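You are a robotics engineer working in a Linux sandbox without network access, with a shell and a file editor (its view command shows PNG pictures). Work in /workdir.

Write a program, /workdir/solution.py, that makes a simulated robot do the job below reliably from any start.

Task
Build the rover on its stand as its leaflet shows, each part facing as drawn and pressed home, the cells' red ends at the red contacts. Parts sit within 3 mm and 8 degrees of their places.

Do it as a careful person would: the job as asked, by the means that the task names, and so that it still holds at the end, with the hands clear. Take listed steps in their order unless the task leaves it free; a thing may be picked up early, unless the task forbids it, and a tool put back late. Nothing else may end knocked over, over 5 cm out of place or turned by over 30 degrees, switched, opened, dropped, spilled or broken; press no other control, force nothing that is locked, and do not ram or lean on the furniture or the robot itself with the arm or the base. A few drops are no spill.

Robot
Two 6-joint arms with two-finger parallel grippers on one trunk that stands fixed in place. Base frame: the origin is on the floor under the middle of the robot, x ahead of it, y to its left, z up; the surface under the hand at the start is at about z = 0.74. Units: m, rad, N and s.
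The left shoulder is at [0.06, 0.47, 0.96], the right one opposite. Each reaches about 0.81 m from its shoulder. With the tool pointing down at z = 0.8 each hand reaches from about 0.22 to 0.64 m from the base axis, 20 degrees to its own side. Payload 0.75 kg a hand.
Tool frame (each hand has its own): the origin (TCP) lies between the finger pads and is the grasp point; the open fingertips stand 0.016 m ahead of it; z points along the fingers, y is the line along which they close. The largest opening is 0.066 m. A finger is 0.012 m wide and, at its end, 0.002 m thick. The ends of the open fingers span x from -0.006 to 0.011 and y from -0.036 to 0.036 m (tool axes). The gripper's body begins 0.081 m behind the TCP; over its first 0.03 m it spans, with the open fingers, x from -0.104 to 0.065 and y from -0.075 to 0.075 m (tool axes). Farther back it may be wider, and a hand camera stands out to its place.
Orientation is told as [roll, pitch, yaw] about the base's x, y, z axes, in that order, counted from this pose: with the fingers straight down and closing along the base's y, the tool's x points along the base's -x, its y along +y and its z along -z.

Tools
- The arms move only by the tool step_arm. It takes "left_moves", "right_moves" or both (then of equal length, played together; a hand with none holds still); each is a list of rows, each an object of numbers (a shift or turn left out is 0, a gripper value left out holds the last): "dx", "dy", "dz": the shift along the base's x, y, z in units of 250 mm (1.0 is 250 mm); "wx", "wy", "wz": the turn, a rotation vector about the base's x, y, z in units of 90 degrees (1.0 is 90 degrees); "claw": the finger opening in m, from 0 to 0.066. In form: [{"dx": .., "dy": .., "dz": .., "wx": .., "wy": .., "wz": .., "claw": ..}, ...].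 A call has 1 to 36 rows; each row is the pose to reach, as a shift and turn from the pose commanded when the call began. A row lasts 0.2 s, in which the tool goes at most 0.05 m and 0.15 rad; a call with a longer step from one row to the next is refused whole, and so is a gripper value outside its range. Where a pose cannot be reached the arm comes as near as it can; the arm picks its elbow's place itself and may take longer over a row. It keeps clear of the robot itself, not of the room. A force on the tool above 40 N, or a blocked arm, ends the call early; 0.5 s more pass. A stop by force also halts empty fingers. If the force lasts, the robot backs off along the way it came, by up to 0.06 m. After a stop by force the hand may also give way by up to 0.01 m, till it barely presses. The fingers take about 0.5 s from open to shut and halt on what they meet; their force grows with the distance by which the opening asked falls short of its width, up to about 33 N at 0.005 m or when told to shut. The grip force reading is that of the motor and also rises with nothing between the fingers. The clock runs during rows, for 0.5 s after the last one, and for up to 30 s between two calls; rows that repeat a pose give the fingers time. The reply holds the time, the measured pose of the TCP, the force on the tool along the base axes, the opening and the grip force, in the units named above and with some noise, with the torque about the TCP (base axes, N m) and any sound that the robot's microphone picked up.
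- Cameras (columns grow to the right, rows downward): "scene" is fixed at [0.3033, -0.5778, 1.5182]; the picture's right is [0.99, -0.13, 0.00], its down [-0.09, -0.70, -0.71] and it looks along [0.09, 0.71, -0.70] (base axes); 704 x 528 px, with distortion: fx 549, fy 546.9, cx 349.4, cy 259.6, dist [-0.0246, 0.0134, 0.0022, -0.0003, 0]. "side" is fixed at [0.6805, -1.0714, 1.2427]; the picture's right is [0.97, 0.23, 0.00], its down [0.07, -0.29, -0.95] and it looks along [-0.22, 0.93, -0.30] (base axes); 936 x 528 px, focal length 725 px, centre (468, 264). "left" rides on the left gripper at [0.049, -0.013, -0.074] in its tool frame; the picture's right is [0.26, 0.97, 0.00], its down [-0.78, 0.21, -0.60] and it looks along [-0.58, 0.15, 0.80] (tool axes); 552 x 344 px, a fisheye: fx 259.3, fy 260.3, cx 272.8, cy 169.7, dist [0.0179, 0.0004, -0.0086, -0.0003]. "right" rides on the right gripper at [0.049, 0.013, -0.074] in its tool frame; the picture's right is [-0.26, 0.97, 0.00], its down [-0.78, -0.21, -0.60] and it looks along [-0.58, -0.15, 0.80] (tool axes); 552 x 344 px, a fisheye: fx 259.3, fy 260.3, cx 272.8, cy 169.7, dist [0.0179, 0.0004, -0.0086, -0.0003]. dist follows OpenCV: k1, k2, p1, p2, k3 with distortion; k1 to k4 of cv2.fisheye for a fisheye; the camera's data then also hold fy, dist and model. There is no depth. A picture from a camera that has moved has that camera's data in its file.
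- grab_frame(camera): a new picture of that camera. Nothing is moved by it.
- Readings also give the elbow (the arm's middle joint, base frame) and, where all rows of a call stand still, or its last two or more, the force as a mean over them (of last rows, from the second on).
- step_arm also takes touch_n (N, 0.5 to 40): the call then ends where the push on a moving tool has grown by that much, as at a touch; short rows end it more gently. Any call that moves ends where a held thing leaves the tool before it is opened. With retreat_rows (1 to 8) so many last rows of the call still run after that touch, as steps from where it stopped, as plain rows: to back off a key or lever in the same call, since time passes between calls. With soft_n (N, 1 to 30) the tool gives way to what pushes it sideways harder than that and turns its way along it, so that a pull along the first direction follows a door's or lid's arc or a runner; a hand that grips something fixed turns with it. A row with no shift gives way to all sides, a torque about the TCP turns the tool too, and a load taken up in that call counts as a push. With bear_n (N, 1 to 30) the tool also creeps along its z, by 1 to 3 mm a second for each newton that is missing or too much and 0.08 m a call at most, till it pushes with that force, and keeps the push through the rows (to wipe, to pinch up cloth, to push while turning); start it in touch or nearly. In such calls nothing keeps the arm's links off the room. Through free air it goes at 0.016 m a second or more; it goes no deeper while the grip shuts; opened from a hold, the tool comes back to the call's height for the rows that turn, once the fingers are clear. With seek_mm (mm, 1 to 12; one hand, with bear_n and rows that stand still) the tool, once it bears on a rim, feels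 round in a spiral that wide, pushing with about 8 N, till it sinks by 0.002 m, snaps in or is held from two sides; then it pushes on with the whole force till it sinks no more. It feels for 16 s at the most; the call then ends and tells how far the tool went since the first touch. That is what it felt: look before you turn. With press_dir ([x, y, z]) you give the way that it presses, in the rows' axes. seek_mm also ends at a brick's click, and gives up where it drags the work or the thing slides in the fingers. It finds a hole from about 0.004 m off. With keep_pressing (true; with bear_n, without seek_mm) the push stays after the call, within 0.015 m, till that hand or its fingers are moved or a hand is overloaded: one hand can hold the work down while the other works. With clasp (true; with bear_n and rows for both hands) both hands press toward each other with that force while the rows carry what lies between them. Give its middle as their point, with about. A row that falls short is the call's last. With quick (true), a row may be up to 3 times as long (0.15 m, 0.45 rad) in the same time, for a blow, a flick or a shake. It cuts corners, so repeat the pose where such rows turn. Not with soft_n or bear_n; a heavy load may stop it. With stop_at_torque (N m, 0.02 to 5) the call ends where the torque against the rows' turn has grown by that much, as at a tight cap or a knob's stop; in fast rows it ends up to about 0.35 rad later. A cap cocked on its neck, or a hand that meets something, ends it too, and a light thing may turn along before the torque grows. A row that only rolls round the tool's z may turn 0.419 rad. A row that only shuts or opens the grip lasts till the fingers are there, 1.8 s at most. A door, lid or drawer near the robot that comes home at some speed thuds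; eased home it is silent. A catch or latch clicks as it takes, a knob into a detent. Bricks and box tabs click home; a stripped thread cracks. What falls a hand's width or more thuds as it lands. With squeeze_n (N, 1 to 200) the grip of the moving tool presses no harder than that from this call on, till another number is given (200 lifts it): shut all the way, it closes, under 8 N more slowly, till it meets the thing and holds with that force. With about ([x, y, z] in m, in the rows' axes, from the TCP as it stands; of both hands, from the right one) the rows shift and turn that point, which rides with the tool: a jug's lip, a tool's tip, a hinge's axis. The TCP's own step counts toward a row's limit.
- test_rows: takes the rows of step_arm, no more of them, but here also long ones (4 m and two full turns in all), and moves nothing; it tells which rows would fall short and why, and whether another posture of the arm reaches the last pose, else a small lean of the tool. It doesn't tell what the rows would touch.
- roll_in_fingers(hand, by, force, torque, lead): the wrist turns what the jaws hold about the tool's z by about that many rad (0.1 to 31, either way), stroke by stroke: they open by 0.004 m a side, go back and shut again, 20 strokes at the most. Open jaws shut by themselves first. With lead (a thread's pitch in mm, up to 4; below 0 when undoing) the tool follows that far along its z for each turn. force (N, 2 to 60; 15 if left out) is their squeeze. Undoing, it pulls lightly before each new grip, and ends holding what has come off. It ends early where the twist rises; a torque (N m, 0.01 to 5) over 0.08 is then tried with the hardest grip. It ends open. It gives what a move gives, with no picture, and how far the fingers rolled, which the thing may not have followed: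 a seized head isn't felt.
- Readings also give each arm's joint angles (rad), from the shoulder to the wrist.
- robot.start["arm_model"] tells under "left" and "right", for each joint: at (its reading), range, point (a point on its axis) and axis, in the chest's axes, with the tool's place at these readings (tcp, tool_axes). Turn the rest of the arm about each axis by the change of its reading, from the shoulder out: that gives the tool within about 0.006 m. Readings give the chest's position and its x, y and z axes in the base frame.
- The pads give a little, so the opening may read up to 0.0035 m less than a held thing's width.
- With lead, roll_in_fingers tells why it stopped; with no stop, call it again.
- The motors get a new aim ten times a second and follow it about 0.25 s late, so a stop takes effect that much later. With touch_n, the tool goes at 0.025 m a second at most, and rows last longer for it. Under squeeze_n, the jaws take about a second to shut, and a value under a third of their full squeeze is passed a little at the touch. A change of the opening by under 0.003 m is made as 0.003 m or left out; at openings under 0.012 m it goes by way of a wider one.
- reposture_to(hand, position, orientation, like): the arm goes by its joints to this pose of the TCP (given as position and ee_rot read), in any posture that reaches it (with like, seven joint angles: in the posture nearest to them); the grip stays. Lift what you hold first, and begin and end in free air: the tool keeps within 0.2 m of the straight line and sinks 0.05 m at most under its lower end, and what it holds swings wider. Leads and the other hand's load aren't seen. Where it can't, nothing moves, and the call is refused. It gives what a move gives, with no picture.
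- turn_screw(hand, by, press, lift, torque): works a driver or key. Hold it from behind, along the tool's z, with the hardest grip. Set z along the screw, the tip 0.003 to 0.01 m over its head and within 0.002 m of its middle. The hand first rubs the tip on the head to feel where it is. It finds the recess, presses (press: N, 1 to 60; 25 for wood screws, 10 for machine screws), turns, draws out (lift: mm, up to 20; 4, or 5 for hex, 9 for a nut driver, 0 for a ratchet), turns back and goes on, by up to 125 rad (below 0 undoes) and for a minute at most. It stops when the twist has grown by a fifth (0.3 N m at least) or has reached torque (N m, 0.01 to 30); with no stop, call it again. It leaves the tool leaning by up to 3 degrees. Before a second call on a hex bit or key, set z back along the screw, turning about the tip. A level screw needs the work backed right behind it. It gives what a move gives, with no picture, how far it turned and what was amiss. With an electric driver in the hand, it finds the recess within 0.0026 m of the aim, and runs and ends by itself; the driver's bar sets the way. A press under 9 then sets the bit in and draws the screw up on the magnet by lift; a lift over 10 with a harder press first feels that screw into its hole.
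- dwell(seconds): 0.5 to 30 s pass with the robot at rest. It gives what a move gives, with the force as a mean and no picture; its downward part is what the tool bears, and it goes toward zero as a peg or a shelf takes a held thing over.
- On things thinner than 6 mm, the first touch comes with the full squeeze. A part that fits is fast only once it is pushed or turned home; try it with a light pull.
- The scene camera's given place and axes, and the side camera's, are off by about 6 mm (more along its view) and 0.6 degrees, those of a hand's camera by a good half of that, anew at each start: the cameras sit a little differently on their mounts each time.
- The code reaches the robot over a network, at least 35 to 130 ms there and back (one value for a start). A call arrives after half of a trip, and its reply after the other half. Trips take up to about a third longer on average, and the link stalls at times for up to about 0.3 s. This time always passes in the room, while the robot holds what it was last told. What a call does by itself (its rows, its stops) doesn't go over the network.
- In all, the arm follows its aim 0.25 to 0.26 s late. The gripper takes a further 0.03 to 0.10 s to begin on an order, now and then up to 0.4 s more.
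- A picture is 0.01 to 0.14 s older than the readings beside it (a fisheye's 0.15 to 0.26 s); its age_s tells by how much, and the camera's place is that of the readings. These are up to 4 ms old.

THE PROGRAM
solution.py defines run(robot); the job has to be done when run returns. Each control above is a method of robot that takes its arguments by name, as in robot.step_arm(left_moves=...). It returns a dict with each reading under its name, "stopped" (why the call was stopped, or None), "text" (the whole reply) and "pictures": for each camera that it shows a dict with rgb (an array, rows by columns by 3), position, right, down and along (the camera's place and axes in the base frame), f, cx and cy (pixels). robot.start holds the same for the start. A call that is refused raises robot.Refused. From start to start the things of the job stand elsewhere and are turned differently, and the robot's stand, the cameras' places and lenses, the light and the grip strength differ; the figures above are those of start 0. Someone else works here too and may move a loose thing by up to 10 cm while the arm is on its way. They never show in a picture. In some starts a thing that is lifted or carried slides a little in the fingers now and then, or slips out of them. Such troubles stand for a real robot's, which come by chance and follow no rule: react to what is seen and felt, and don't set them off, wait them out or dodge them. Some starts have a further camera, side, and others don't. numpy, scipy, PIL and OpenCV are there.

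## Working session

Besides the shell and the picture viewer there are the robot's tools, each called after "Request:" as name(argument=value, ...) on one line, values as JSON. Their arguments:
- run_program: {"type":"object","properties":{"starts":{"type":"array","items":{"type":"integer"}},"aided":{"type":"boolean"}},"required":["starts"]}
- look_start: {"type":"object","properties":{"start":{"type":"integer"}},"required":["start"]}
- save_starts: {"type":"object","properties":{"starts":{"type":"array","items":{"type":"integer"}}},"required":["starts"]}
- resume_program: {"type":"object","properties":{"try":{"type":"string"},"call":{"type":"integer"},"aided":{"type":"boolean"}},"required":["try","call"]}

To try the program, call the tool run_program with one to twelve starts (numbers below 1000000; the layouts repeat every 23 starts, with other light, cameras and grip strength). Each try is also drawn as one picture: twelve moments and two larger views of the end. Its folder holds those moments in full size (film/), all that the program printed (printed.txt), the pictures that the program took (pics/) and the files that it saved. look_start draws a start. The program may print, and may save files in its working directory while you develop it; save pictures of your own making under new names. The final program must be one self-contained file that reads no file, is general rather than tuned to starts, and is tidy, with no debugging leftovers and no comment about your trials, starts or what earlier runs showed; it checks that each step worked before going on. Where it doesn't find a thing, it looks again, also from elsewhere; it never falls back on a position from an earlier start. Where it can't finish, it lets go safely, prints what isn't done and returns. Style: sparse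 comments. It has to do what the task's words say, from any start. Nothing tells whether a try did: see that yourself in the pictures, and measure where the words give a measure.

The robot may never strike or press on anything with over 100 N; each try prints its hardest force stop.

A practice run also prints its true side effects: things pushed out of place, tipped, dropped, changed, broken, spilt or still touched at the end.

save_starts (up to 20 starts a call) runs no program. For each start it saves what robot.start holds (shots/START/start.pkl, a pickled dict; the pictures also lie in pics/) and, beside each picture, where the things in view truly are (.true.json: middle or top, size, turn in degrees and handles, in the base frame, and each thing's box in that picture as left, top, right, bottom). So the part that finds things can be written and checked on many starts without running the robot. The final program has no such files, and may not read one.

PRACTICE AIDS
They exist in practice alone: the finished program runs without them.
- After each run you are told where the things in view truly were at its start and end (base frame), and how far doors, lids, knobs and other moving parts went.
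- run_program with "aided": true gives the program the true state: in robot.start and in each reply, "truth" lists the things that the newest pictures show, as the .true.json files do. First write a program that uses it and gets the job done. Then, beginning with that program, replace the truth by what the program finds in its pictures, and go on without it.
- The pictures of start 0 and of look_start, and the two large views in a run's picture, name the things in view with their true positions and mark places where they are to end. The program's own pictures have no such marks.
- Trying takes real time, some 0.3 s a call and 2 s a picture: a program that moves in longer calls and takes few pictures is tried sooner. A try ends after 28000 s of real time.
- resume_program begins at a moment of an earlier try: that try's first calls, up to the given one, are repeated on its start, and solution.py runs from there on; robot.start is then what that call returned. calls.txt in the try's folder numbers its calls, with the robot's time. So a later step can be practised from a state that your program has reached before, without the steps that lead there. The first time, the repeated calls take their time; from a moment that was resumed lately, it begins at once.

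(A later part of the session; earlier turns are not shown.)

```bash
cd /workdir; cat src/j_build.py t_dev.py; cat V.py
```

```text
# ---------------------------------------------------------------- handling parts

class Dropped(Trouble):
    """A part has left the fingers."""


class Builder(Finder):
    """Picks the parts up, regrasps them where needed and presses them home."""

    def held(self, part):
        return part.holder.tool @ part.grip

    def close_on(self, arm, part, seen, G, width, skew=(0, 0)):
        """From the standoff: moves the fingers round a part seen at this pose and shuts them."""
        T = skewed(seen @ G, skew)
        if not (arm.glide(T @ pose((0, 0, -12))) and arm.settle(T @ pose((0, 0, -12)), PAD, 0.8, T[:3, 2], 3) < 3 and arm.glide(T, 0.2)):
            raise Trouble(f"the fingers can't get round the {part.name}")
        miss = arm.settle(T, PAD, 0.6, T[:3, 1], 3)
        error = between(pose(PAD), inv(G) @ inv(seen) @ arm.tool @ pose(PAD)) * (1, 0, 1, 0, 1, 0)
        arm.stay(3, claw=0)
        dbg("closed", part.name, "miss %.1f" % miss, error[[0, 2]], "gap %.1f of %.1f" % (arm.gap, width), arm.reading("grasp_force"))
        if not -5 < arm.gap - width < 3:
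            raise Trouble(f"the {part.name} isn't between the fingers")
        return inv(G @ nudged(pose(PAD), error) @ pose(-PAD))

    def let_go(self, arm, T):
        """Opens the fingers a little, leaving their part at pose T, and draws the hand back."""
        part = arm.load
        arm.stay(2, claw=part.width + RELEASE + 1)
        arm.load = part.holder = None
        part.T = T
        self.withdraw(arm, part)

    def withdraw(self, arm, *but):
        tool = arm.tool
        ways = [shifted(tool, STANDOFF * unit(k * EZ - tool[:3, 2])) for k in (0, 0.5, 2)]
        for T in ways:
            if np.isfinite(arm.strain(T[None])[1][0]) and self.room(arm, arm.joints(T)[None])[0] > 0:
                break
        arm.glide(T, 0.4)

    def fetch(self, part, seat):
        self.examine(part)
        sunk = part.kind.lowest(part.T)
        sunk = sunk * (sunk < 2) * EZ
        part.T = shifted(part.T, -sunk)
        for arm, G, width, skew in itertools.islice(Plan(self, part, seat).picks(), 10):
            self.park(self.other(arm))
            opening = width + OPEN + 0.3 * np.abs(skew).sum()
            route = self.route(arm, arm.joints(skewed(part.T @ G, skew) @ BACK), opening)
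            if route:
                break
        else:
            raise Trouble(f"the {part.name} can't be reached")
        if not arm.follow(route, claw=opening):
            raise Trouble("the arm was stopped on its way")
        seen, score = self.match(part, shifted(part.T, sunk), self.look(arm, part), (2, 2, 1), (2, 2, 4))
        if score < FAINTEST:
            raise Missing(f"the {part.name} isn't where it was seen")
        try:
            part.grip = self.close_on(arm, part, seen, G, width, skew)
        except Trouble:
            arm.stay(2, claw=opening)
            self.withdraw(arm)
            raise
        arm.load, part.holder, part.width = part, arm, width
        arm.glide(shifted(arm.tool, 30 * EZ), 0.25)
        self.check_grip(arm)

    def check_grip(self, arm):
        """Looks at how the part sits in the fingers."""
        part = arm.load
        picture, tool = self.look(arm, part), arm.tool
        seen, score = self.match(part, tool @ part.grip, picture, (2, 0.5, 1.5), (2, 6, 2), tool[:3, :3])
        dbg("grip", part.name, "%.2f" % score, "gap %.1f" % arm.gap, ang(between(part.grip @ pose(part.shape.middle), inv(tool) @ seen @ pose(part.shape.middle))))
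        if score < 0.1 or arm.gap < part.width - 6:
            part.T = tool @ part.grip
            arm.load = part.holder = None
            raise Dropped(f"the {part.name} has slipped out")
        part.grip = inv(tool) @ seen

    def carry(self, arm, T):
        """Brings the held part to a pose."""
        self.travel(arm, arm.joints(T @ inv(arm.load.grip)), pace=0.7)

    def hand_over(self, giver, T, G, width):
        part, taker = giver.load, self.other(giver)
        self.park(taker)
        self.carry(giver, T)
        self.check_grip(giver)
        self.travel(taker, taker.joints(self.held(part) @ G @ BACK), width + OPEN)
        seen, score = self.match(part, self.held(part), self.look(taker, part), 2, 2)
        try:
            grip = self.close_on(taker, part, seen, G, width)
        except Trouble:
            taker.stay(2, claw=width + OPEN)
            taker.glide(taker.tool @ BACK)
            raise
        giver.stay(2, claw=part.width + OPEN)
        giver.load, taker.load = None, part
        part.holder, part.grip, part.width = taker, grip, width
        giver.glide(giver.tool @ BACK @ BACK, 0.4)
        self.park(giver)
        self.check_grip(taker)

    def set_down(self, arm, T):
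        part = arm.load
        self.carry(arm, shifted(T, 30 * EZ))
        self.check_grip(arm)
        arm.glide(shifted(T, 6 * EZ) @ inv(part.grip))
        arm.settle(shifted(T, 6 * EZ) @ inv(part.grip), part.grip[:3, 3], 0.8)
        arm.glide(T @ inv(part.grip), 0.15)
        self.let_go(arm, T)

    def insert(self, arm, seat, target):
        part = arm.load

        def at(height):
            return shifted(target, -height * seat.push) @ inv(part.grip)

        def tell(word):
            r = self.link.reply
            dbg(word, part.name, ang(between(target, self.held(part))), "F", arm.reading("ft_force"), r["stopped"], extra(r))

        self.carry(arm, shifted(target, -(seat.depth + 25) * seat.push))
        self.check_grip(arm)
        arm.glide(at(seat.depth + 6), 0.3)
        self.check_grip(arm)
        arm.glide(at(seat.depth + 2), 0.15)
        arm.settle(at(seat.depth + 2), part.grip[:3, 3], 0.35, seat.push)
        tell("hover")
        arm.glide(at(0), 0.06)
        tell("in")
        arm.stay(10, bear_n=10, press_dir=seat.push.tolist())
        tell("bear10")
        arm.stay(10, bear_n=25, press_dir=seat.push.tolist())
        tell("bear25")
        self.check_grip(arm)
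        tell("seen")
        self.let_go(arm, target)
        part.seat = seat
        seen, score = self.match(part, target, self.look(arm, part), 1.5, 3)
        dbg("after", part.name, "%.2f" % score, ang(between(target, seen)))

    def advance(self, part, seat):
        """Takes the next step that brings a part nearer to its seat."""
        if not part.holder:
            return self.fetch(part, seat)
        arm, G, plan = part.holder, inv(part.grip), Plan(self, part, seat)
        direct = plan.seating(arm, G[None], np.array([part.width]), 1.5)[0]
        ways = [(direct.min(), self.insert, (seat, seat.T @ part.kind.symmetries[direct.argmin()]))]
        if direct.min() > RELAY:
            for _ in range(3):
                ways += [(cost, self.hand_over, rest) for cost, *rest in plan.meetings(arm, G, part.width)[:1]]
                ways += [(cost, self.set_down, rest) for cost, *rest in plan.relays(arm, G, part.width)[:1]]
                if min(way[0] for way in ways) < np.inf:
                    break
                plan.sweep({arm: plan.grasps.costs for arm in self.arms})
        cost, action, arguments = min(ways, key=lambda way: way[0])
        dbg("next", part.name, arm.name, [(way[1].__name__, round(float(way[0]), 1)) for way in ways])
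        if not np.isfinite(cost):
            raise Trouble(f"no way to seat the {part.name}")
        self.park(self.other(arm))
        action(arm, *arguments)

    def fill(self, seat):
        for _ in range(8):
            spare = [part for part in self.parts if part.name == seat.name and not part.seat]
            part = min(spare, key=lambda part: -1 if part.holder else np.inf if part.T is None else length(part.middle - seat.T[:3, 3]))
            try:
                if part.T is None:
                    self.survey()
                if part.T is None:
                    break
                self.advance(part, seat)
            except (Missing, Dropped) as trouble:
                dbg("!!", trouble)
                near, part.T = part.middle, None
                self.survey(near)
            except Trouble as trouble:
                dbg("!!", trouble)
            if part.seat:
                return
        raise Trouble(f"the {seat.name} isn't in place")


def run(robot):
    builder = Builder(robot, [Part(seat.name) for seat in SEATS])
    try:
        builder.survey(pictures=builder.set_up())
        for seat in SEATS:
            builder.fill(seat)
        for arm in builder.arms:
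            builder.park(arm)
    except Trouble as trouble:
        print("Not finished:", trouble)
import pickle, time, re, traceback, os
np.set_printoptions(precision=1, suppress=True, linewidth=250)
DEV = dict(b=None, lines=[], pics=[], matches=[], calls=[], shots=[], truth={})
def ang(step): return np.array(step) * [1, 1, 1, 57.3, 57.3, 57.3]
def extra(r):
    return " | ".join(l for l in r["text"].split("\n") if not re.match(r"(t|left_[a-z_ ]+|right_[a-z_ ]+|chest [a-z]+):", l))[:300]
def dbg(*a):
    b = DEV["b"]
    line = "%4.0f c%d p%d " % (b.link.reply["t"], len(DEV["calls"]), len(DEV["pics"]) - 1) + " ".join(str(x) for x in a)
    open("dbg.txt", "a").write(line + "\n")
def dbg_match(part, T, found, picture, outline, score):
    X = apply(found, part.shape.middle); c = picture.project(X)[0]; r = 1.25 * part.shape.radius * picture.focal[0] / length(X - picture.T[:3, 3]) + 12; k = 260 / (2 * r)
    M = np.array([[k, 0, 130 - k * c[0]], [0, k, 130 - k * c[1]]]); im = cv2.warpAffine((255 * (picture.rgb / 255.) ** .65).astype(np.uint8), M, (260, 260), flags=cv2.INTER_CUBIC)
    for uv, a in list(zip(outline.pixels @ M[:, :2].T + M[:, 2], outline.weights)): cv2.circle(im, tuple((uv * 16).astype(int)), 10, (0, 255, 0) if a > .4 else (255, 0, 255), -1, cv2.LINE_AA, 4)
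    text = "p%d %s %.2f w%.2f" % (len(DEV["pics"]) - 1, part.name, score, outline.weights.mean() if len(outline.weights) else 0)
    cv2.putText(im, text, (3, 14), 0, .42, (0, 0, 0), 3); cv2.putText(im, text, (3, 14), 0, .42, (255, 255, 0), 1)
    os.makedirs("m", exist_ok=True); cv2.imwrite("m/%03d_%03d.jpg" % (len(DEV["pics"]) - 1, len(DEV["matches"])), im[..., ::-1])
    DEV["matches"].append(dict(pic=len(DEV["pics"]) - 1, name=part.name, prior=T, found=found, score=score, cam=picture.T, grey=picture.grey, w=outline.weights.mean() if len(outline.weights) else 0))
class Spy:
    def __init__(s, robot): s.r, s.start, s.Refused = robot, robot.start, robot.Refused
    def step_arm(s, **k):
        r = s.r.step_arm(**k); DEV["calls"].append((k, {a: v for a, v in r.items() if a not in ("pictures", "truth")}))
        if r["stopped"] or re.search("click|thud|reach|crack|clear|short", extra(r)): dbg("  ~", r["stopped"], extra(r))
        return r
    def grab_frame(s, camera):
        r = s.r.grab_frame(camera=camera); b = DEV["b"]; DEV["calls"].append((camera, None)); d = r["pictures"][camera]
        DEV["pics"].append(dict(cam=camera, data={k: v for k, v in d.items() if k != "rgb"}, jpg=cv2.imencode(".png", d["rgb"])[1], truth=r.get("truth"), q=[a.q for a in b.arms], gap=[a.gap for a in b.arms], tool=[a.tool for a in b.arms],
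                                mount=[a.mount for a in b.arms], scene=b.scene_camera, easel=[T for _, T in b.easel], parts=[(p.name, p.T, p.holder and p.holder.name, p.grip, bool(p.seat)) for p in b.parts]))
        return r
_run, _init = run, Bench.__init__
def _spy_init(self, robot, parts):
    DEV["b"] = self; _init(self, robot, parts)
Bench.__init__ = _spy_init
def run(robot):
    t0 = time.process_time()
    try: _run(Spy(robot))
    except Exception: print(traceback.format_exc()[-900:])
    b = DEV["b"]
    print("t %.0f cpu %.0f pics %d calls %d seated %d" % (b.link.reply["t"], time.process_time() - t0, len(DEV["pics"]), len(DEV["calls"]), sum(bool(p.seat) for p in b.parts)))
    pickle.dump(dict(pics=DEV["pics"], matches=DEV["matches"], calls=DEV["calls"], arms=[dict(mount=a.mount, shoulder=a.chain.shoulder, heading=a.chain.heading, sightings=a.calibration.sightings) for a in b.arms]), open("log.pkl", "wb"))
import pickle,json,time,sys,glob,os,re
for _f in sorted(glob.glob('/workdir/src/*.py')): exec(compile(open(_f).read(),_f,'exec'))
def dbg(*a): print(*a)
def dbg_match(*a): pass
np.set_printoptions(precision=2,suppress=True,linewidth=170)
def start(s): return pickle.load(open(f'/workdir/shots/{s}/start.pkl','rb'))
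def gam(rgb,g=.65): return (255*(rgb/255.)**g).astype(np.uint8)
def overlay(p,outlines,sc=3,box=None,g=.65):
    im=cv2.resize(gam(p.rgb,g),None,fx=sc,fy=sc,interpolation=cv2.INTER_CUBIC)
    for o in outlines:
        w=getattr(o,'weights',np.ones(len(o.pixels)))
        for (u,v),a in zip(o.pixels,w): cv2.circle(im,(int(((u+.5)*sc-.5)*16),int(((v+.5)*sc-.5)*16)),13,(0,255,0) if a>.4 else (255,0,255),-1,cv2.LINE_AA,4)
    if box is not None: im=im[max(0,int(box[1]*sc)):int(box[3]*sc),max(0,int(box[0]*sc)):int(box[2]*sc)]
    return im
def around(p,shape,T,size=300,outl=None,pad=1.15,text='',draw=True):
    X=apply(T,shape.middle); c=p.project(X)[0]; r=pad*shape.radius*p.focal[0]/np.linalg.norm(X-p.T[:3,3])+4; k=size/(2*r)
    M=np.array([[k,0,size/2-k*c[0]],[0,k,size/2-k*c[1]]]); im=cv2.warpAffine(gam(p.rgb),M,(size,size),flags=cv2.INTER_CUBIC)
    if draw:
        o=outl or Outline(p,shape,T,[b for b in p.bodies if b[0] is not shape or apart(b[1],T)[0]>8],max(1.5,5/k)); w=getattr(o,'weights',np.ones(len(o.pixels)))
        for uv,a in zip(o.pixels@M[:,:2].T+M[:,2],w): cv2.circle(im,tuple((uv*16).astype(int)),13,(0,255,0) if a>.4 else (255,0,255),-1,cv2.LINE_AA,4)
    if text: cv2.putText(im,text,(3,14),0,.45,(0,0,0),3); cv2.putText(im,text,(3,14),0,.45,(255,255,0),1)
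    return im
def sheet(ims,nc,out='/workdir/tmp/a.png'):
    H=max(i.shape[0] for i in ims); W=max(i.shape[1] for i in ims)
    ims=[np.pad(i,((0,H-i.shape[0]),(0,W-i.shape[1]),(0,0))) for i in ims]
    while len(ims)%nc: ims.append(ims[0]*0)
    cv2.imwrite(out,np.vstack([np.hstack(ims[i:i+nc]) for i in range(0,len(ims),nc)])[...,::-1])
def truth0(s):
    T={}
    for f in glob.glob(f'/workdir/shots/{s%23}/pics/000_*.true.json'):
        for t in json.load(open(f))['things']: T[(t['name'],tuple(t['centre']))]=t
    return list(T.values())
def centre(s):
    w=min([t['centre'] for t in truth0(s) if t['name']=='rover wheel'],key=lambda c:c[1])
    return np.array([w[0]*1000-93,w[1]*1000-172,740])
def ang(step): return np.array(step)*[1,1,1,57.3,57.3,57.3]
class Replay:
    def __init__(s,run):
        D=s.D=pickle.load(open(f'/workdir/runs/{run}/log.pkl','rb')); s.dz=pose((0,0,-2.4*run.startswith('010'))); s.log=D['log']; s.n=int(run.split('start')[1]); s.c=centre(s.n); s.cal=[]
        for k,a in enumerate(D['arms']):
            c=Calibration(Chain(2*k-1,a['shoulder'],a['heading'])); S=a['sightings']; c.add(*S[0]); c.sightings=list(S[:-1]); c.add(*S[-1]); c.add(*c.sightings.pop()); s.cal.append(c)
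        T=D['easel']; s.fixed=STATION+[(LEAFLET,T),(LEAFLET_FOOT,T@inv(LEAFLET_LEAN))]
        s.racked=[(CELL,pose((-115.7+40*k,159.8,4))) for k in range(2)]+[(WHEEL,pose((92.2,171+46*k,31))) for k in range(4)]
    def pic(s,i,extra=[]):
        e=s.log[i]; p=Picture(e['data']); tools=[s.dz@c.predict(q)[0] for c,q in zip(s.cal,e['q'])]
        k={'left':0,'right':1}.get(e['cam']); T=s.dz@s.D['scene'] if k is None else tools[k]@s.D['arms'][k]['mount']
        p.hands=[(finger_shape(round(g) or -2),t) for g,t in zip(e['gap'],tools)]
        return p.posed(T,s.fixed+s.racked+extra+p.hands)
CELL,WHEEL=Shape(cell()),Shape(wheel())
NAMES={'rover computer':'computer','rover heat sink':'heat sink','motor board':'motor board','rover fuse':'fuse','rover lamp':'lamp','laser scanner':'scanner','camera mast':'mast','range sensor':'range sensor','rover bumper':'bumper','rover wheel':'wheel','rover cell':'cell'}
def groups(R):
    G={}
    for i,e in enumerate(R.log):
        if isinstance(e['tag'],tuple) and e['tag'][0] in NAMES: G.setdefault((NAMES[e['tag'][0]],tuple(e['tag'][1])),[]).append(i)
    return G
class FakeRobot:
    def __init__(s,n): s.start=start(n)
def offline(run, cls=None):
    """A bench with a replay's calibration and parts found from its pictures."""
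    R=Replay(run); R.racked=[]
    b=(cls or Finder)(FakeRobot(R.n),[Part(x.name) for x in SEATS]); b.easel=R.fixed[3:]; b.margin=20
    for a,c,d in zip(b.arms,R.cal,R.D['arms']):
        a.chain=c.chain; a.calibration=c; a.mount=d['mount']
        T=a.motors.forward(a.home); b.link.reply[a.name+'_position']=T[:3,3]/1000; b.link.reply[a.name+'_ee_rot']=Rotation.from_matrix(T[:3,:3]@TOOL_DOWN).as_euler('xyz')
    f=f'/workdir/tmp/found_{run}.pkl'
    if not os.path.exists(f):
        C=Chart([R.pic(i) for i in range(17)])
        for p in b.lost(): b.identify(p,C)
        pickle.dump([p.T for p in b.parts],open(f,'wb'))
    for p,T in zip(b.parts,pickle.load(open(f,'rb'))):
        p.T=T.copy()
        if p.name not in RACKED: p.T[2,3]-=min(p.kind.lowest(p.T),0) if p.kind.lowest(p.T)<0 else p.kind.lowest(p.T)*(p.kind.lowest(p.T)<3)
    return b
class Log:
    def __init__(s,run):
        D=s.D=pickle.load(open(f'/workdir/runs/{run}/log.pkl','rb')); s.n=int(run.split('start')[1]); s.c=centre(s.n); s.calls,s.pics,s.matches=D['calls'],D['pics'],D['matches']
    def pic(s,i,but=()):
        e=s.pics[i]; p=Picture(dict(e['data'],rgb=cv2.imdecode(e['jpg'],1))); k={'left':0,'right':1}.get(e['cam'])
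        p.hands=[(finger_shape(round(g) or -2),t) for g,t in zip(e['gap'],e['tool'])]
        bodies=STATION+list(zip((LEAFLET,LEAFLET_FOOT),e['easel']))+p.hands
        for n,T,h,grip,seated in e['parts']:
            if n in but and not seated: continue
            if h: bodies.append((KINDS[n].shape,e['tool'][h=='right']@grip))
            elif T is not None: bodies.append((KINDS[n].shape,T))
        return p.posed(e['scene'] if k is None else e['tool'][k]@e['mount'][k],bodies)
def motors(side): return Chain(side,(60,-470*side,960))
def reply_pose(r,h): return pose(np.array(r[h+'_position'])*1000,Rotation.from_euler('xyz',r[h+'_ee_rot']).as_matrix()@TOOL_DOWN)
ROW=np.array([250,250,250,np.pi/2,np.pi/2,np.pi/2])
def row_step(w): return np.array([w.get(a,0) for a in ('dx','dy','dz','wx','wy','wz')])*ROW
```

```bash
cd /workdir; cat t_press.py; cat t_joint.py; ls runs; ls tmp | head -100
```

```text
import pickle
def run(robot):
    link = Link(robot); arm = Arm(link, "left"); M = arm.motors; LOG = []
    S = dict(qa=arm.q - SAG * gravity_torque(M, arm.q))
    def log(tag):
        r = link.reply; LOG.append((tag, r["t"], S["qa"].copy(), arm.q, arm.reading("torque"), arm.reading("ft_force"), r["stopped"], r["text"]))
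    def go(qs, tag, **k):
        r = link.step(**arm.rows(M.forward(S["qa"]), [M.forward(q) for q in qs], 0), **k); S["qa"] = np.array(qs[-1]); log(tag)
        if r["stopped"]: S["qa"] = arm.q
    def dz(d, tag): go([M.solve(shifted(M.forward(S["qa"]), d * EZ))[0]] * 2, tag)
    for xy in ((420, 360), (615, 330)):
        go(arm.spaced([S["qa"], M.solve(pose((*xy, 900), TOOL_DOWN))[0]], 0.8), "to")
        go(arm.spaced([S["qa"], M.solve(pose((*xy, 790), TOOL_DOWN))[0]], 0.4), "to")
        while arm.reading("ft_force")[2] < 22: dz(-3, "down")
        for _ in range(12): dz(3, "up")
        while arm.reading("ft_force")[2] < 4: dz(-2, "touch")
        for _ in range(5):
            J = M.jacobian(arm.q)
            go([S["qa"] + np.array([2.5, 2.5, 2.5, 7, 7, 50]) * 1e-6 * (J[:3].T @ (-4 * EZ))] * 2, "pure")
        for _ in range(12): dz(3, "up")
        while arm.reading("ft_force")[2] < 4: dz(-2, "touch")
        keep = S["qa"]
        for n in (10, 20, 20):
            link.step(**arm.rows(np.eye(4), [np.eye(4)] * 12, 0), bear_n=n, soft_n=2, press_dir=[0, 0, -1]); log("soft%d" % n)
        go([S["qa"]] * 3, "stay")
        for _ in range(10): dz(4, "up")
        S["qa"] = arm.q
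        go(arm.spaced([S["qa"], M.solve(pose((*xy, 900), TOOL_DOWN))[0]], 0.8), "to")
    pickle.dump(LOG, open("log.pkl", "wb"))
import pickle
def run(robot):
    link = Link(robot); arm = Arm(link, "left"); M = arm.motors; LOG = []
    S = dict(qa=arm.q - SAG * gravity_torque(M, arm.q))
    def go(qs, tag, **k):
        r = link.step(**arm.rows(M.forward(S["qa"]), [M.forward(q) for q in qs], None), **k); S["qa"] = np.array(qs[-1])
        LOG.append((tag, r["t"], S["qa"].copy(), arm.q, arm.reading("joint angles"), arm.reading("ft_force"), r["stopped"]))
    def dwell(s, tag):
        r = link.reply = robot.dwell(seconds=s); LOG.append((tag, r["t"], S["qa"].copy(), arm.q, arm.reading("joint angles"), arm.reading("ft_force"), r["stopped"]))
    for P in (pose((470, 100, 900), TOOL_DOWN),):
        q = M.solve(P)[0]
        go(arm.spaced([S["qa"], q], 0.8), "to")
        for _ in range(5): dwell(0.5, "dwell")
        for _ in range(6): go([S["qa"]], "stay")
        for j in (1, 2, 0, 4, 3):
            n = 14 if j < 3 else 8
            for d in [3] * n + [-3] * n: go([S["qa"] + np.eye(6)[j] * d / 1000], "step%d" % j)
        for rows in (1, 4, 12):
            for d in (1, -1) * 3:
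                a = S["qa"]; go([a + np.array([10, 40, -30, 10, 20, 10]) * d / 1000 * k / rows for k in range(1, rows + 1)], "ramp%d" % rows)
                dwell(1.0, " d")
        for d in (1, -1) * 3:
            a = S["qa"] + np.array([10, 40, -30, 10, 20, 10]) * d / 1000
            go([a + np.array([4, 18, 12, 6, 6, 6]) / 1000 * (-1) ** k * (1 - k / 8) for k in range(9)], "ring")
        for d in [-1] * 20 + [1] * 20:
            go([M.solve(shifted(M.forward(S["qa"]), d * EZ))[0]], "z")
    pickle.dump(LOG, open("log.pkl", "wb"))
003_start1
004_start0
005_start0
006_start4
007_start4
008_start19
008_start6
008_start8
009_start4
010_start0
010_start13
010_start20
010_start4
011_start0
011_start13
012_start13
013_start13
a.png
b.png
ba.py
big.py
c.png
c1.py
c2.py
c3.py
c4.py
c5.py
c6.py
c7.py
c8.py
c9.py
colours.pkl
crops.py
f.py
f2.py
fake.py
fits.pkl
found_010_start0.pkl
g.py
h.py
k.py
m.py
mm.py
p1.py
q.py
s1.pkl
s1.py
s2.pkl
s2.py
s3.py
s4.py
s5.py
sag.py
scene_T.pkl
sheet.py
t1.py
t2.py
t3.py
t4.py
t5.py
t6.py
t7.py
top.py
top2.py
tr.py
tr.txt
u1.py
u2.py
u3.py
u4.py
u5.py
u6.py
u7.py
u8.py
v1.py
```

View /workdir/start0/pics/000_scene.png

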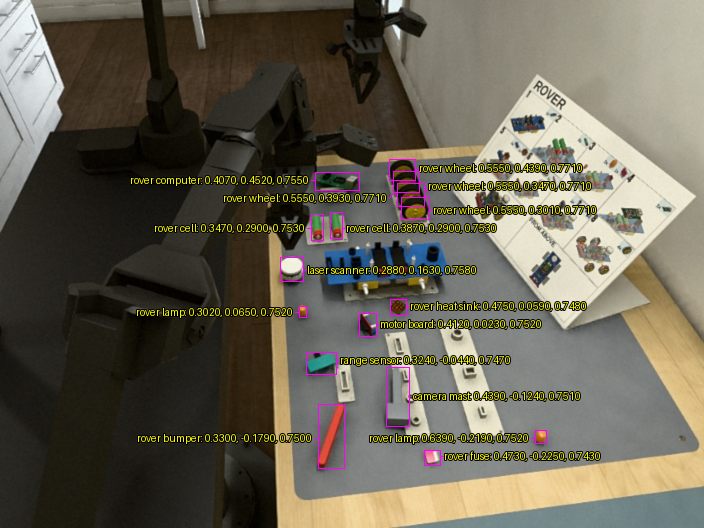

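```bash
cd /workdir; cut -c1-230 runs/011_start0/dbg.txt | grep -v identify | head -150
```

```text
  95 c44 p19 examine cell [1.4 1.2 0.9] [np.float64(0.8609436439373722)] (np.float64(1.4505651288457244), np.float64(0.028396078040889502))
  95 c44 p19 pick cell left total 1.6 value 0.0 sweeps 0 (0, 0) 18.0 [ 0. -0. -1.] [ 0.   0.  12.6]
 112 c54 p20 closed cell miss 1.3 [0.9 0.9] gap 17.0 of 18.0 33.1
 114 c56 p21 grip cell 1.40 gap 17.0 [ 0.2  0.  -2.6  0.1  0.7 -0.2]
 114 c56 p21 next cell left [('insert', 0.1)]
 118 c58 p22 grip cell 1.41 gap 17.0 [ 0.  -0.1  0.5  0.5 -1.8  0. ]
 120 c60 p23 grip cell 1.37 gap 17.0 [ 0.  -0.   0.1 -0.6 -0.4 -0.1]
 126 c66 p23 hover cell [ 1.9 -0.2 18.   0.1 -0.3  0.1] F [-2.8  2.6 -0.9] None left joints allow a turn about the tool's z of: [2.094, -3.84]
 128 c67 p23 in cell [ 1.7 -1.1  3.9 -0.3 -0.4  0.2] F [-3.7  3.4  5. ] None left joints allow a turn about the tool's z of: [2.094, -3.84]
 131 c68 p23 bear10 cell [ 1.2 -1.1 -1.1 -0.3 -0.3  0.3] F [-5.1  3.5 10.9] None left joints allow a turn about the tool's z of: [2.094, -3.84] | heard: snap
 134 c69 p23 bear25 cell [ 1.9 -2.6 -5.  -0.6 -0.5  0.3] F [-12.5  10.1  26.5] None left joints allow a turn about the tool's z of: [2.094, -3.84]
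 134 c70 p24 grip cell 1.12 gap 17.0 [ 1.  -0.  -3.7  0.6  4.2  0.1]
 134 c70 p24 seen cell [ 1.2 -0.9 -1.1  3.6 -0.   0.1] F [-12.5  10.1  26.5] None left joints allow a turn about the tool's z of: [2.094, -3.84]
 138 c73 p25 after cell 1.27 [-0.7  0.9  0.5  2.2  0.4  0.1]
 145 c77 p27 examine cell [1.5 1. ] [np.float64(0.9630606371830278)] (np.float64(0.5469443326308678), np.float64(0.02093878110915099))
 145 c77 p27 pick cell left total 1.7 value 0.0 sweeps 0 (0, 0) 18.0 [ 0.  0. -1.] [-0.  -0.  12.6]
 163 c89 p28 closed cell miss 1.0 [-0.  1.] gap 17.0 of 18.0 33.0
 164 c91 p29 grip cell 1.50 gap 17.0 [-0.5  0.5  0.   0.6 -1.3 -0.5]
 164 c91 p29 next cell left [('insert', 0.1)]
 168 c93 p30 grip cell 1.45 gap 17.0 [ 0.1 -0.  -0.1  0.7  0.3 -0. ]
 170 c95 p31 grip cell 1.39 gap 17.0 [ 0.1 -0.1 -0.1  0.6  0.1 -0. ]
 172 c96 p31 hover cell [ 0.3 -0.1 17.4 -0.  -0.2 -0.2] F [-3.7  2.5 -0.8] None left joints allow a turn about the tool's z of: [5.236, -0.698]
 174 c97 p31 in cell [ 1.9  0.2  4.8 -0.3 -0.  -0.2] F [-1.3  2.9  5.4] None left joints allow a turn about the tool's z of: [5.236, -0.698]
 176 c98 p31 bear10 cell [ 1.5  0.  -1.4 -0.4 -0.  -0.1] F [-5.1  4.  13. ] None left joints allow a turn about the tool's z of: [5.236, -0.698] | heard: snap
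 179 c99 p31 bear25 cell [ 1.3 -1.9 -6.4 -0.8 -0.3 -0.2] F [-12.3   9.8  25.8] None left joints allow a turn about the tool's z of: [5.236, -0.698]
 179 c100 p32 grip cell 1.15 gap 17.0 [-1.2 -0.1 -5.9  0.   0.5 -0.1]
 179 c100 p32 seen cell [ 1.1 -0.3 -0.5 -1.3 -0.3 -0.1] F [-12.3   9.8  25.8] None left joints allow a turn about the tool's z of: [5.236, -0.698]
 183 c103 p33 after cell 1.27 [ 0.3  0.5  0.4 -1.6 -0.9 -0.3]
 193 c108 p35 examine fuse [-0.6 -0.7 -0.7] [np.float64(-0.675785412211066)] (np.float64(13.248595032328272), np.float64(2.470995120610933))
 198 c110 p36 examine fuse [-0.8 -0.8 -0.9] [np.float64(-0.874173433806562)] (np.float64(9.307887881446865), np.float64(1.7114587606510996))
 198 c110 p36 !! the fuse isn't where it was seen
 217 c120 p41 examine fuse [1.9 1.9 1.8] [np.float64(1.5558976876174513)] (np.float64(1.7295775462433578), np.float64(0.09638484090946778))
 217 c120 p41 pick fuse right total 11.7 value 9.5 sweeps 1 (0, 0) 19.0 [-1.   0.   0.3] [ 3.5  0.  12.6]
 232 c131 p42 closed fuse miss 2.2 [-0.6 -2.1] gap 17.7 of 19.0 33.1
 233 c133 p43 grip fuse 1.95 gap 18.0 [ 0.2 -0.2 -0.4  0.8 -3.9 -0.2]
 233 c133 p43 next fuse right [('insert', inf), ('hand_over', 10.0)]
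 237 c135 p44 grip fuse 1.78 gap 18.0 [-1.  -0.5  1.7  0.8  5.   0.7]
 244 c139 p45   ~ None left hand out of reach, approached as far as the arm can: row 2 (row 2: the arm would meet the robot's body; short by 0.009 m and 0.017 rad) | left joints allow a turn about the tool's z of: [0.0, 0.0]
 248 c141 p45 !! the fingers can't get round the fuse
 248 c141 p45 next fuse right [('insert', inf), ('hand_over', 10.3)]
 255 c144 p46 grip fuse 1.83 gap 17.7 [-0.1  0.1  0.3  0.8  3.1  1.1]
 272 c156 p47 closed fuse miss 0.6 [0.3 0.5] gap 4.3 of 5.0 32.8
 279 c160 p48 grip fuse 0.49 gap 4.0 [-0.7 -0.1 -0.1 -0.5 -1.9  2. ]
 279 c160 p48 next fuse left [('insert', 0.3)]
 285 c163 p49 grip fuse 0.61 gap 4.0 [-0.2  0.2  1.9 -0.4  4.  -1.6]
 287 c165 p50 grip fuse 0.44 gap 4.0 [ 0.1  0.   0.  -0.1  0.2 -0.1]
 293 c171 p50 hover fuse [-2.  -2.   8.6 -0.2  0.1 -0.1] F [ 1.8 -1.2 -0.7] None left joints allow a turn about the tool's z of: [1.92, -4.014]
 295 c172 p50 in fuse [ 0.  -0.6  6.  -0.3 -0.2 -0.4] F [-1.6  1.2  1.4] None left joints allow a turn about the tool's z of: [1.92, -4.189]
 298 c173 p50 bear10 fuse [ 2.  -2.7  2.9 -0.9 -0.6 -0.1] F [-5.3  2.5 11.3] None left joints allow a turn about the tool's z of: [1.92, -4.189]
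 300 c174 p50 bear25 fuse [ 2.7 -4.6 -3.6 -1.5 -0.9  0.1] F [-13.   10.4  28.1] None left joints allow a turn about the tool's z of: [1.92, -4.189] | heard: snap
 300 c175 p51 grip fuse 0.47 gap 4.0 [ 0.  -0.1  0.1  0.  -0.1 -0.1]
 300 c175 p51 seen fuse [ 1.9 -4.3 -3.8 -1.6 -0.7  0.2] F [-13.   10.4  28.1] None left joints allow a turn about the tool's z of: [1.92, -4.189] | heard: snap
 303 c178 p52 after fuse 0.54 [-0.4  0.2  0.9  0.8 -0.7 -0.1]
 303 c179 p52   ~ stopped in row 3 (left hand): the force on the tool passed its limit at 40 N (the readings are from after the stop); the commanded pose is now the measured one left joints allow a turn about the tool's z of: [1.9
 305 c180 p52   ~ stopped in row 3 (left hand): the force on the tool passed its limit at 50 N (the readings are from after the stop); the commanded pose is now the measured one left joints allow a turn about the tool's z of: [1.9
 310 c183 p53   ~ None left hand out of reach, approached as far as the arm can: row 5 (row 5: the arm would meet the robot's body; short by 0.002 m and 0.052 rad) | left joints allow a turn about the tool's z of: [1.745, -4.363] 
 312 c184 p53   ~ None left hand out of reach, approached as far as the arm can: row 2 (row 2: the arm would meet the robot's body; short by 0.002 m and 0.122 rad) | left joints allow a turn about the tool's z of: [1.571, -0.175] 
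 318 c186 p53   ~ None left hand out of reach, approached as far as the arm can: row 2 (row 2: the arm would meet the robot's body; short by 0.006 m and 0.07 rad) | left joints allow a turn about the tool's z of: [0.349, 0.0] | st
 326 c189 p54 examine lamp [1.  0.9 0.8] [np.float64(0.7534905243976563)] (np.float64(0.8100168529897335), np.float64(0.004897503635442149))
 326 c189 p54 pick lamp left total 0.3 value 0.1 sweeps 0 (0, 0) 14.0 [-0.  0. -1.] [ 0.   0.  15.2]
 344 c200 p55 closed lamp miss 0.2 [0.1 0.2] gap 12.5 of 14.0 32.9
 345 c202 p56 grip lamp 0.81 gap 12.5 [ 0.2  0.1 -0.4 -0.   0.3 -0. ]
 345 c202 p56 next lamp left [('insert', 0.1)]
 348 c204 p57 grip lamp 0.79 gap 12.5 [ 0.1  0.  -0.1  0.3 -0.   0. ]
 350 c206 p58 grip lamp 0.74 gap 12.5 [ 0.  0. -0. -0.  0. -0.]
 357 c212 p58 hover lamp [-0.2  0.5 10.  -0.1  0.1 -0.2] F [ 2.3 -2.4 -1.9] None left joints allow a turn about the tool's z of: [5.061, -0.873] | stops so far: 2, the hardest at 50 N
 358 c213 p58 in lamp [ 2.5 -1.2  6.6 -0.5 -0.6  0.4] F [0.5 0.  1. ] None left joints allow a turn about the tool's z of: [5.061, -0.873] | stops so far: 2, the hardest at 50 N
 361 c214 p58 bear10 lamp [ 1.8 -3.4 -1.4 -0.8 -1.   0.1] F [-2.2  0.2  8.6] None left joints allow a turn about the tool's z of: [5.061, -0.873] | stops so far: 2, the hardest at 50 N
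 364 c215 p58 bear25 lamp [ 2.8 -4.7 -2.1 -1.2 -1.4 -0.2] F [-4.3  4.8 22.9] None left joints allow a turn about the tool's z of: [5.061, -0.873] | stops so far: 2, the hardest at 50 N
 364 c216 p59 grip lamp 0.79 gap 12.5 [-0.2 -0.  -0.2 -1.2 -0.1 -0. ]
 364 c216 p59 seen lamp [ 2.6 -4.5 -2.  -0.9 -0.2 -0.1] F [-4.3  4.8 22.9] None left joints allow a turn about the tool's z of: [5.061, -0.873] | stops so far: 2, the hardest at 50 N
 367 c219 p60 after lamp 0.44 [ 0.6 -4.3 -0.7 -0.3 -1.   0. ]
 379 c224 p62 examine lamp [1.  1.  0.8] [np.float64(0.7887297053134099)] (np.float64(2.3593748182894654), np.float64(0.005743763587224999))
 379 c224 p62 pick lamp right total 1.7 value 1.1 sweeps 0 (0, 0) 14.0 [-0.  -0.7 -0.7] [-0.  0. 17.]
 394 c234 p63 closed lamp miss 1.1 [-0.6  0.9] gap 12.5 of 14.0 33.0
 395 c236 p64 grip lamp 0.81 gap 12.5 [ 0.4 -0.2 -1.  -0.   0.8  0. ]
 395 c236 p64 next lamp right [('insert', 1.2)]
 409 c240 p65 grip lamp 0.74 gap 12.5 [ 0.1  0.  -0.4  0.2 -0.3  0.2]
 411 c242 p66 grip lamp 0.73 gap 12.5 [ 0.  -0.1 -0.2  0.3 -0.4  0.3]
 417 c248 p66 hover lamp [-0.8  0.7  9.   0.2  0.4 -0.2] F [-3.4 -4.8  2.7] None right joints allow a turn about the tool's z of: [0.524, -5.585] | stops so far: 2, the hardest at 50 N
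 419 c249 p66 in lamp [-1.6  1.9  1.7  0.2 -0.4  0.4] F [-3.9 -4.8  3.7] None right joints allow a turn about the tool's z of: [0.524, -5.585] | stops so far: 2, the hardest at 50 N
 422 c250 p66 bear10 lamp [-1.7  3.4  0.3  0.4 -0.7  0.8] F [ -7.2 -10.3   9.5] None right joints allow a turn about the tool's z of: [0.524, -5.585] | stops so far: 2, the hardest at 50 N
 424 c251 p66 bear25 lamp [-0.1 12.9 -2.3  2.4 -3.   2.2] F [-12.9 -16.9  24.1] None right joints allow a turn about the tool's z of: [0.524, -5.411] | stops so far: 2, the hardest at 50 N
 424 c252 p67 grip lamp 0.68 gap 12.3 [ 0.1 -0.1  0.1  0.2  0.7  0.3]
 424 c252 p67 seen lamp [-0.2 13.3 -2.3  3.2 -2.9  2.2] F [-12.9 -16.9  24.1] None right joints allow a turn about the tool's z of: [0.524, -5.411] | stops so far: 2, the hardest at 50 N
 427 c255 p68 after lamp -0.55 [ 2.7 -1.  -0.6  1.1 -2.3  0.1]
 438 c260 p70 examine computer [1.7 0.8 0.8] [np.float64(0.7986313930230977)] (np.float64(2.878751295001357), np.float64(0.035686815696549176))
 438 c260 p70 pick computer left total 1.8 value 1.1 sweeps 0 (0, 0) 9.2 [ 0. -0. -1.] [-27.    0.    6.8]
 457 c272 p71 closed computer miss 1.6 [-0.9  1.4] gap 8.8 of 9.2 32.6
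 458 c274 p72 grip computer 1.31 gap 8.5 [-3.1 -0.1  1.5 -1.8  5.9 -0.1]
 458 c274 p72 next computer left [('insert', 1.3)]
 463 c276 p73 grip computer 1.22 gap 8.5 [ 0.3  0.1  4.6  1.8  2.6 -0.1]
 465 c278 p74 grip computer 1.44 gap 8.5 [-0.   0.   0.1 -0.   0.2 -0. ]
 472 c284 p74 hover computer [-0.5  0.1  6.3 -0.   0.1  0.1] F [-2.3  1.5  3.3] None left joints allow a turn about the tool's z of: [2.094, -4.014] | stops so far: 2, the hardest at 50 N
 473 c285 p74 in computer [ 0.1 -0.6  1.4 -0.3 -0.   0.4] F [-1.6  0.4  5.8] None left joints allow a turn about the tool's z of: [2.094, -4.014] | stops so far: 2, the hardest at 50 N
 476 c286 p74 bear10 computer [ 1.  -1.6 -4.1 -0.4 -0.1  0.4] F [-1.5  1.6 12.4] None left joints allow a turn about the tool's z of: [1.92, -4.014] | stops so far: 2, the hardest at 50 N
 478 c287 p74 bear25 computer [ 1.9 -2.  -4.5 -0.8 -0.3  0.5] F [-6.8  5.9 24.5] None left joints allow a turn about the tool's z of: [1.92, -4.014] | stops so far: 2, the hardest at 50 N
 478 c288 p75 grip computer 0.63 gap 9.2 [ -2.1  -0.2  -2.3  -1.8 -11.5   5.6]
 478 c288 p75 seen computer [  2.   -5.4  -1.6 -12.3  -3.1  -4.8] F [-6.8  5.9 24.5] None left joints allow a turn about the tool's z of: [1.92, -4.014] | stops so far: 2, the hardest at 50 N
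 482 c291 p76 after computer 0.67 [-1.   0.5 -0.5  0.8 -7.5 -4.5]
 487 c295 p78 examine heat sink [1.8 1.4 1.3] [np.float64(1.3582897449555675)] (np.float64(1.3329161029888594), np.float64(3.059402470528757))
 487 c295 p78 pick heat sink left total 1.0 value 0.5 sweeps 0 (0, 0) 20.0 [-0.  -0.5 -0.9] [ 0.  0. 13.]
 499 c303 p79 closed heat sink miss 1.7 [0.2 1.7] gap 18.7 of 20.0 33.6
 501 c305 p80 grip heat sink 1.75 gap 18.7 [-0.8  0.1 -0.1 -0.5 -0.1 -0. ]
 501 c305 p80 next heat sink left [('insert', 0.6)]
 510 c308 p81 grip heat sink 1.92 gap 18.7 [ 0.6 -0.2 -0.8  0.5  0.2  0.3]
 512 c310 p82 grip heat sink 1.88 gap 18.7 [-0.4  0.1  0.5 -0.3 -0.1 -0.2]
 518 c316 p82 hover heat sink [ 1.3 -1.4 10.4 -0.3 -0.3 -0.2] F [-0.7 -1.1 23.5] None left joints allow a turn about the tool's z of: [1.571, -4.363] | stops so far: 2, the hardest at 50 N
 520 c317 p82 in heat sink [ 1.6 -1.8  9.6 -0.6 -0.4 -0.2] F [-4.7  4.9 32. ] None left joints allow a turn about the tool's z of: [1.571, -4.363] | stops so far: 2, the hardest at 50 N
 523 c318 p82 bear10 heat sink [-10.3   0.4   6.    1.3   2.2  -0.8] F [ 1.  -3.1 11.2] None left joints allow a turn about the tool's z of: [1.571, -4.363] | stops so far: 2, the hardest at 50 N
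 525 c319 p82 bear25 heat sink [-9.1 -1.3  4.7  0.6  2.3  0. ] F [-7.1  5.5 26.8] None left joints allow a turn about the tool's z of: [1.571, -4.363] | stops so far: 2, the hardest at 50 N
 525 c320 p83 grip heat sink 1.42 gap 18.7 [-0.2 -0.1 -2.8 -0.5 14.9 -0.5]
 525 c320 p83 seen heat sink [-9.1  1.9  7.5 15.6  2.   0.3] F [-7.1  5.5 26.8] None left joints allow a turn about the tool's z of: [1.571, -4.363] | stops so far: 2, the hardest at 50 N
 528 c323 p84 after heat sink 0.22 [ 0.1  1.1 -2.1 -1.2 -4.2  2.9]
 534 c327 p86 examine motor board [1.3 1.3 0.8] [np.float64(0.7639472769873443)] (np.float64(0.8155293088077319), np.float64(0.0440427183410603))
 534 c327 p86 pick motor board right total 8.1 value 7.4 sweeps 1 (0, 0) 40.0 [-0.7  0.   0.7] [4.5 0.  8.3]
 550 c335 p87 closed motor board miss 0.4 [-0.4  0. ] gap 38.7 of 40.0 32.4
 552 c337 p88 grip motor board 1.56 gap 38.7 [-0.9 -0.2  0.4  0.9 -0.  -0. ]
 552 c337 p88 next motor board right [('insert', inf), ('hand_over', 8.2)]
 556 c339 p89 grip motor board 1.64 gap 38.7 [-0.1 -0.   0.2  0.4  0.8  0. ]
 570 c348 p90 closed motor board miss 0.6 [-0.1  0.6] gap 8.3 of 8.6 33.3
 579 c353 p91 grip motor board 1.11 gap 8.0 [ 0.3  0.  -0.8  1.   1.4 -0.2]
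 579 c353 p91 next motor board left [('insert', 0.4)]
 590 c357 p92 grip motor board 0.84 gap 8.0 [-0.3  0.   0.5 -0.7 -0.1  0.1]
 592 c359 p93 grip motor board 0.92 gap 8.0 [-0.1  0.   0.1 -0.2 -0.8  0. ]
 599 c365 p93 hover motor board [-0.4  0.9  8.6  0.1 -0.1 -0. ] F [ 2.8 -2.2 -0.9] None left joints allow a turn about the tool's z of: [2.094, -3.84] | stops so far: 2, the hardest at 50 N
 600 c366 p93 in motor board [ 1.1  0.   4.2 -0.2 -0.6 -0. ] F [ 0.8 -0.4  0.7] None left joints allow a turn about the tool's z of: [2.094, -3.84] | stops so far: 2, the hardest at 50 N
 603 c367 p93 bear10 motor board [ 1.2 -0.9 -6.9 -0.5 -0.7  0.1] F [-3.6  1.8 10.9] None left joints allow a turn about the tool's z of: [2.094, -3.84] | stops so far: 2, the hardest at 50 N
 606 c368 p93 bear25 motor board [ 2.3 -1.5 -7.9 -0.8 -1.4  0.3] F [-8.9  7.3 26.2] None left joints allow a turn about the tool's z of: [2.094, -3.84] | stops so far: 2, the hardest at 50 N
 606 c369 p94 grip motor board 0.91 gap 8.5 [-0.2  0.3 -0.1 -2.6 -0.7 -0.1]
 606 c369 p94 seen motor board [ 2.7 -1.8 -7.8 -1.5 -3.9  0.3] F [-8.9  7.3 26.2] None left joints allow a turn about the tool's z of: [2.094, -3.84] | stops so far: 2, the hardest at 50 N
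 609 c372 p95 after motor board -0.12 [-0.8 -0.8 -0.7  1.1 -0.6  7.7]
 616 c376 p97 examine scanner [1.3 1. ] [] (np.float64(0.9686266558928529), np.float64(0.008265383365259662))
 616 c376 p97 pick scanner left total 0.2 value 0.1 sweeps 0 (0, 0) 42.0 [-0.  -0.3 -1. ] [ 0.  0. 23.]
 625 c383 p98 closed scanner miss 0.4 [-0.3 -0.2] gap 39.5 of 42.0 32.5
 627 c385 p99 grip scanner 1.24 gap 39.5 [ 0.3  0.  -0.6  0.9  0.1 -0.1]
 627 c385 p99 next scanner left [('insert', 0.2)]
 632 c387 p100 grip scanner 0.86 gap 39.5 [ 0.1 -0.1  0.   0.2  0.  -0.3]
 634 c389 p101 grip scanner 0.97 gap 39.5 [ 0.   0.  -0.1 -0.2 -0.  -0.1]
 639 c394 p101 hover scanner [-0.1  0.  13.7  0.   0.3 -0. ] F [-3.9  2.  -0.7] None left joints allow a turn about the tool's z of: [3.142, -2.967] | stops so far: 2, the hardest at 50 N
 641 c395 p101 in scanner [ 3.7 -1.5 10.3 -0.2 -0.7 -0.2] F [-4.4  3.5 14.8] None left joints allow a turn about the tool's z of: [3.142, -2.967] | stops so far: 2, the hardest at 50 N
 644 c396 p101 bear10 scanner [ 3.5 -1.4 10.3 -0.2 -0.7 -0.2] F [-1.   1.8  9.5] None left joints allow a turn about the tool's z of: [3.142, -2.967] | stops so far: 2, the hardest at 50 N
 646 c397 p101 bear25 scanner [11.8 -6.   8.1 -1.6 -3.  -0.2] F [-5.8  4.5 21.7] None left joints allow a turn about the tool's z of: [3.142, -2.967] | stops so far: 2, the hardest at 50 N
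 646 c398 p102 grip scanner 0.34 gap 39.5 [-4.7 -0.   3.   1.   2.5  0.1]
 646 c398 p102 seen scanner [15.3 -8.6  6.7 -1.1 -0.2 -0.4] F [-5.8  4.5 21.7] None left joints allow a turn about the tool's z of: [3.142, -2.967] | stops so far: 2, the hardest at 50 N
 649 c401 p103 after scanner -0.65 [-2.1 -1.1  2.  -0.8  2.2 -0.2]
 656 c405 p105 examine bumper [1.6 1.3 1.3] [np.float64(1.3285605683141644)] (np.float64(4.570547812914565), np.float64(0.03958639579757002))
 656 c405 p105 pick bumper right total 1.0 value 0.6 sweeps 0 (0, 0) 12.0 [ 0.   0.5 -0.9] [ 0.  0. 17.]
 678 c417 p106 closed bumper miss 1.4 [0.9 0.9] gap 10.7 of 12.0 32.8
 680 c419 p107 grip bumper 1.33 gap 10.7 [ 1.4 -0.5  0.5  0.7 -2.  -0.7]
```

```bash
cd /workdir; cat tmp/c9.py; echo; cat tmp/c2.py; OMP_NUM_THREADS=1 python tmp/c9.py 2>&1 | cut -c1-200 | head -130
```

```text
exec(open('/workdir/V.py').read())
np.set_printoptions(precision=1,linewidth=200)
L=pickle.load(open(sys.argv[1],'rb')); M=motors(-1)
for i,(tag,t,qa,q,T,F,st,text) in enumerate(L):
    if tag=='to': P=M.forward(q); continue
    if tag in('up','touch') and i%3: continue
    J=M.jacobian(q); J[:3]/=1000; e=between(M.forward(q),M.forward(qa))
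    print('%-6s'%tag,'pos',between(P,M.forward(q))[:3],'cmd-pos',e[:3],'F',F,'tau',(-np.r_[F,T]@J)[[0,1,2,3,4]],'lag',((qa-q)*1e3)[:5])

exec(open('/workdir/V.py').read())
L=pickle.load(open(sys.argv[1],'rb')); M=motors(-1)
def plot(series,W=1500,H=150,marks=()):
    ims=[]
    for name,ys in series:
        im=np.full((H,W,3),255,np.uint8); lo=min(np.min(y) for y in ys); hi=max(np.max(y) for y in ys)+1e-6
        Y=lambda v:int(H-8-(v-lo)/(hi-lo)*(H-16))
        st=5 if hi-lo<60 else 10
        for g in np.arange(np.ceil(lo/st)*st,hi,st): cv2.line(im,(0,Y(g)),(W,Y(g)),(150,150,150) if g==0 else (225,225,225),1); cv2.putText(im,'%d'%g,(W-25,Y(g)+3),0,.3,(0,0,0),1)
        n=len(ys[0]); X=lambda i:int(10+i*(W-45)/n)
        for i,t in marks: cv2.line(im,(X(i),0),(X(i),H),(200,200,255),1); cv2.putText(im,t,(X(i),H-2),0,.35,(0,0,150),1)
        for y,c in zip(ys,((220,0,0),(0,0,220),(0,150,0))):
            for i in range(n):
                cv2.circle(im,(X(i),Y(y[i])),2,c,-1)
                if i: cv2.line(im,(X(i-1),Y(y[i-1])),(X(i),Y(y[i])),c,1,cv2.LINE_AA)
        cv2.putText(im,name,(3,12),0,.45,(0,0,0),1); ims.append(im)
    cv2.imwrite('/workdir/tmp/a.png',np.vstack(ims)[...,::-1])
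qa=np.array([e[2]+SAG*gravity_torque(M,e[3]) for e in L]); q=np.array([e[3] for e in L]); q0=q[0]
marks=[(i,e[0]) for i,e in enumerate(L) if e[0]!=' d' and (i==0 or e[0] not in (L[i-1][0],L[i-2][0]))]
plot([('q%d'%j,[(qa[:,j]-q0[j])*1e3,(q[:,j]-q0[j])*1e3]) for j in range(6)],marks=marks,H=190)
if len(sys.argv)>2:
    T0=M.forward(q0); A=np.array([between(T0,M.forward(x)) for x in qa]); B=np.array([between(T0,M.forward(x)) for x in q]); k=[1,1,1,1e3,1e3,1e3]
    plot([('xyzabc'[j],[A[:,j]*k[j],B[:,j]*k[j]]) for j in range(6)],marks=marks,H=190)
    print(np.array([e[5] for e in L[:12]])); print(np.array([e[4]-e[3] for e in L[:12]])*1e3)
Traceback (most recent call last):
  File "/workdir/tmp/c9.py", line 3, in <module>
    L=pickle.load(open(sys.argv[1],'rb')); M=motors(-1)
                       ~~~~~~~~^^^
IndexError: list index out of range
```

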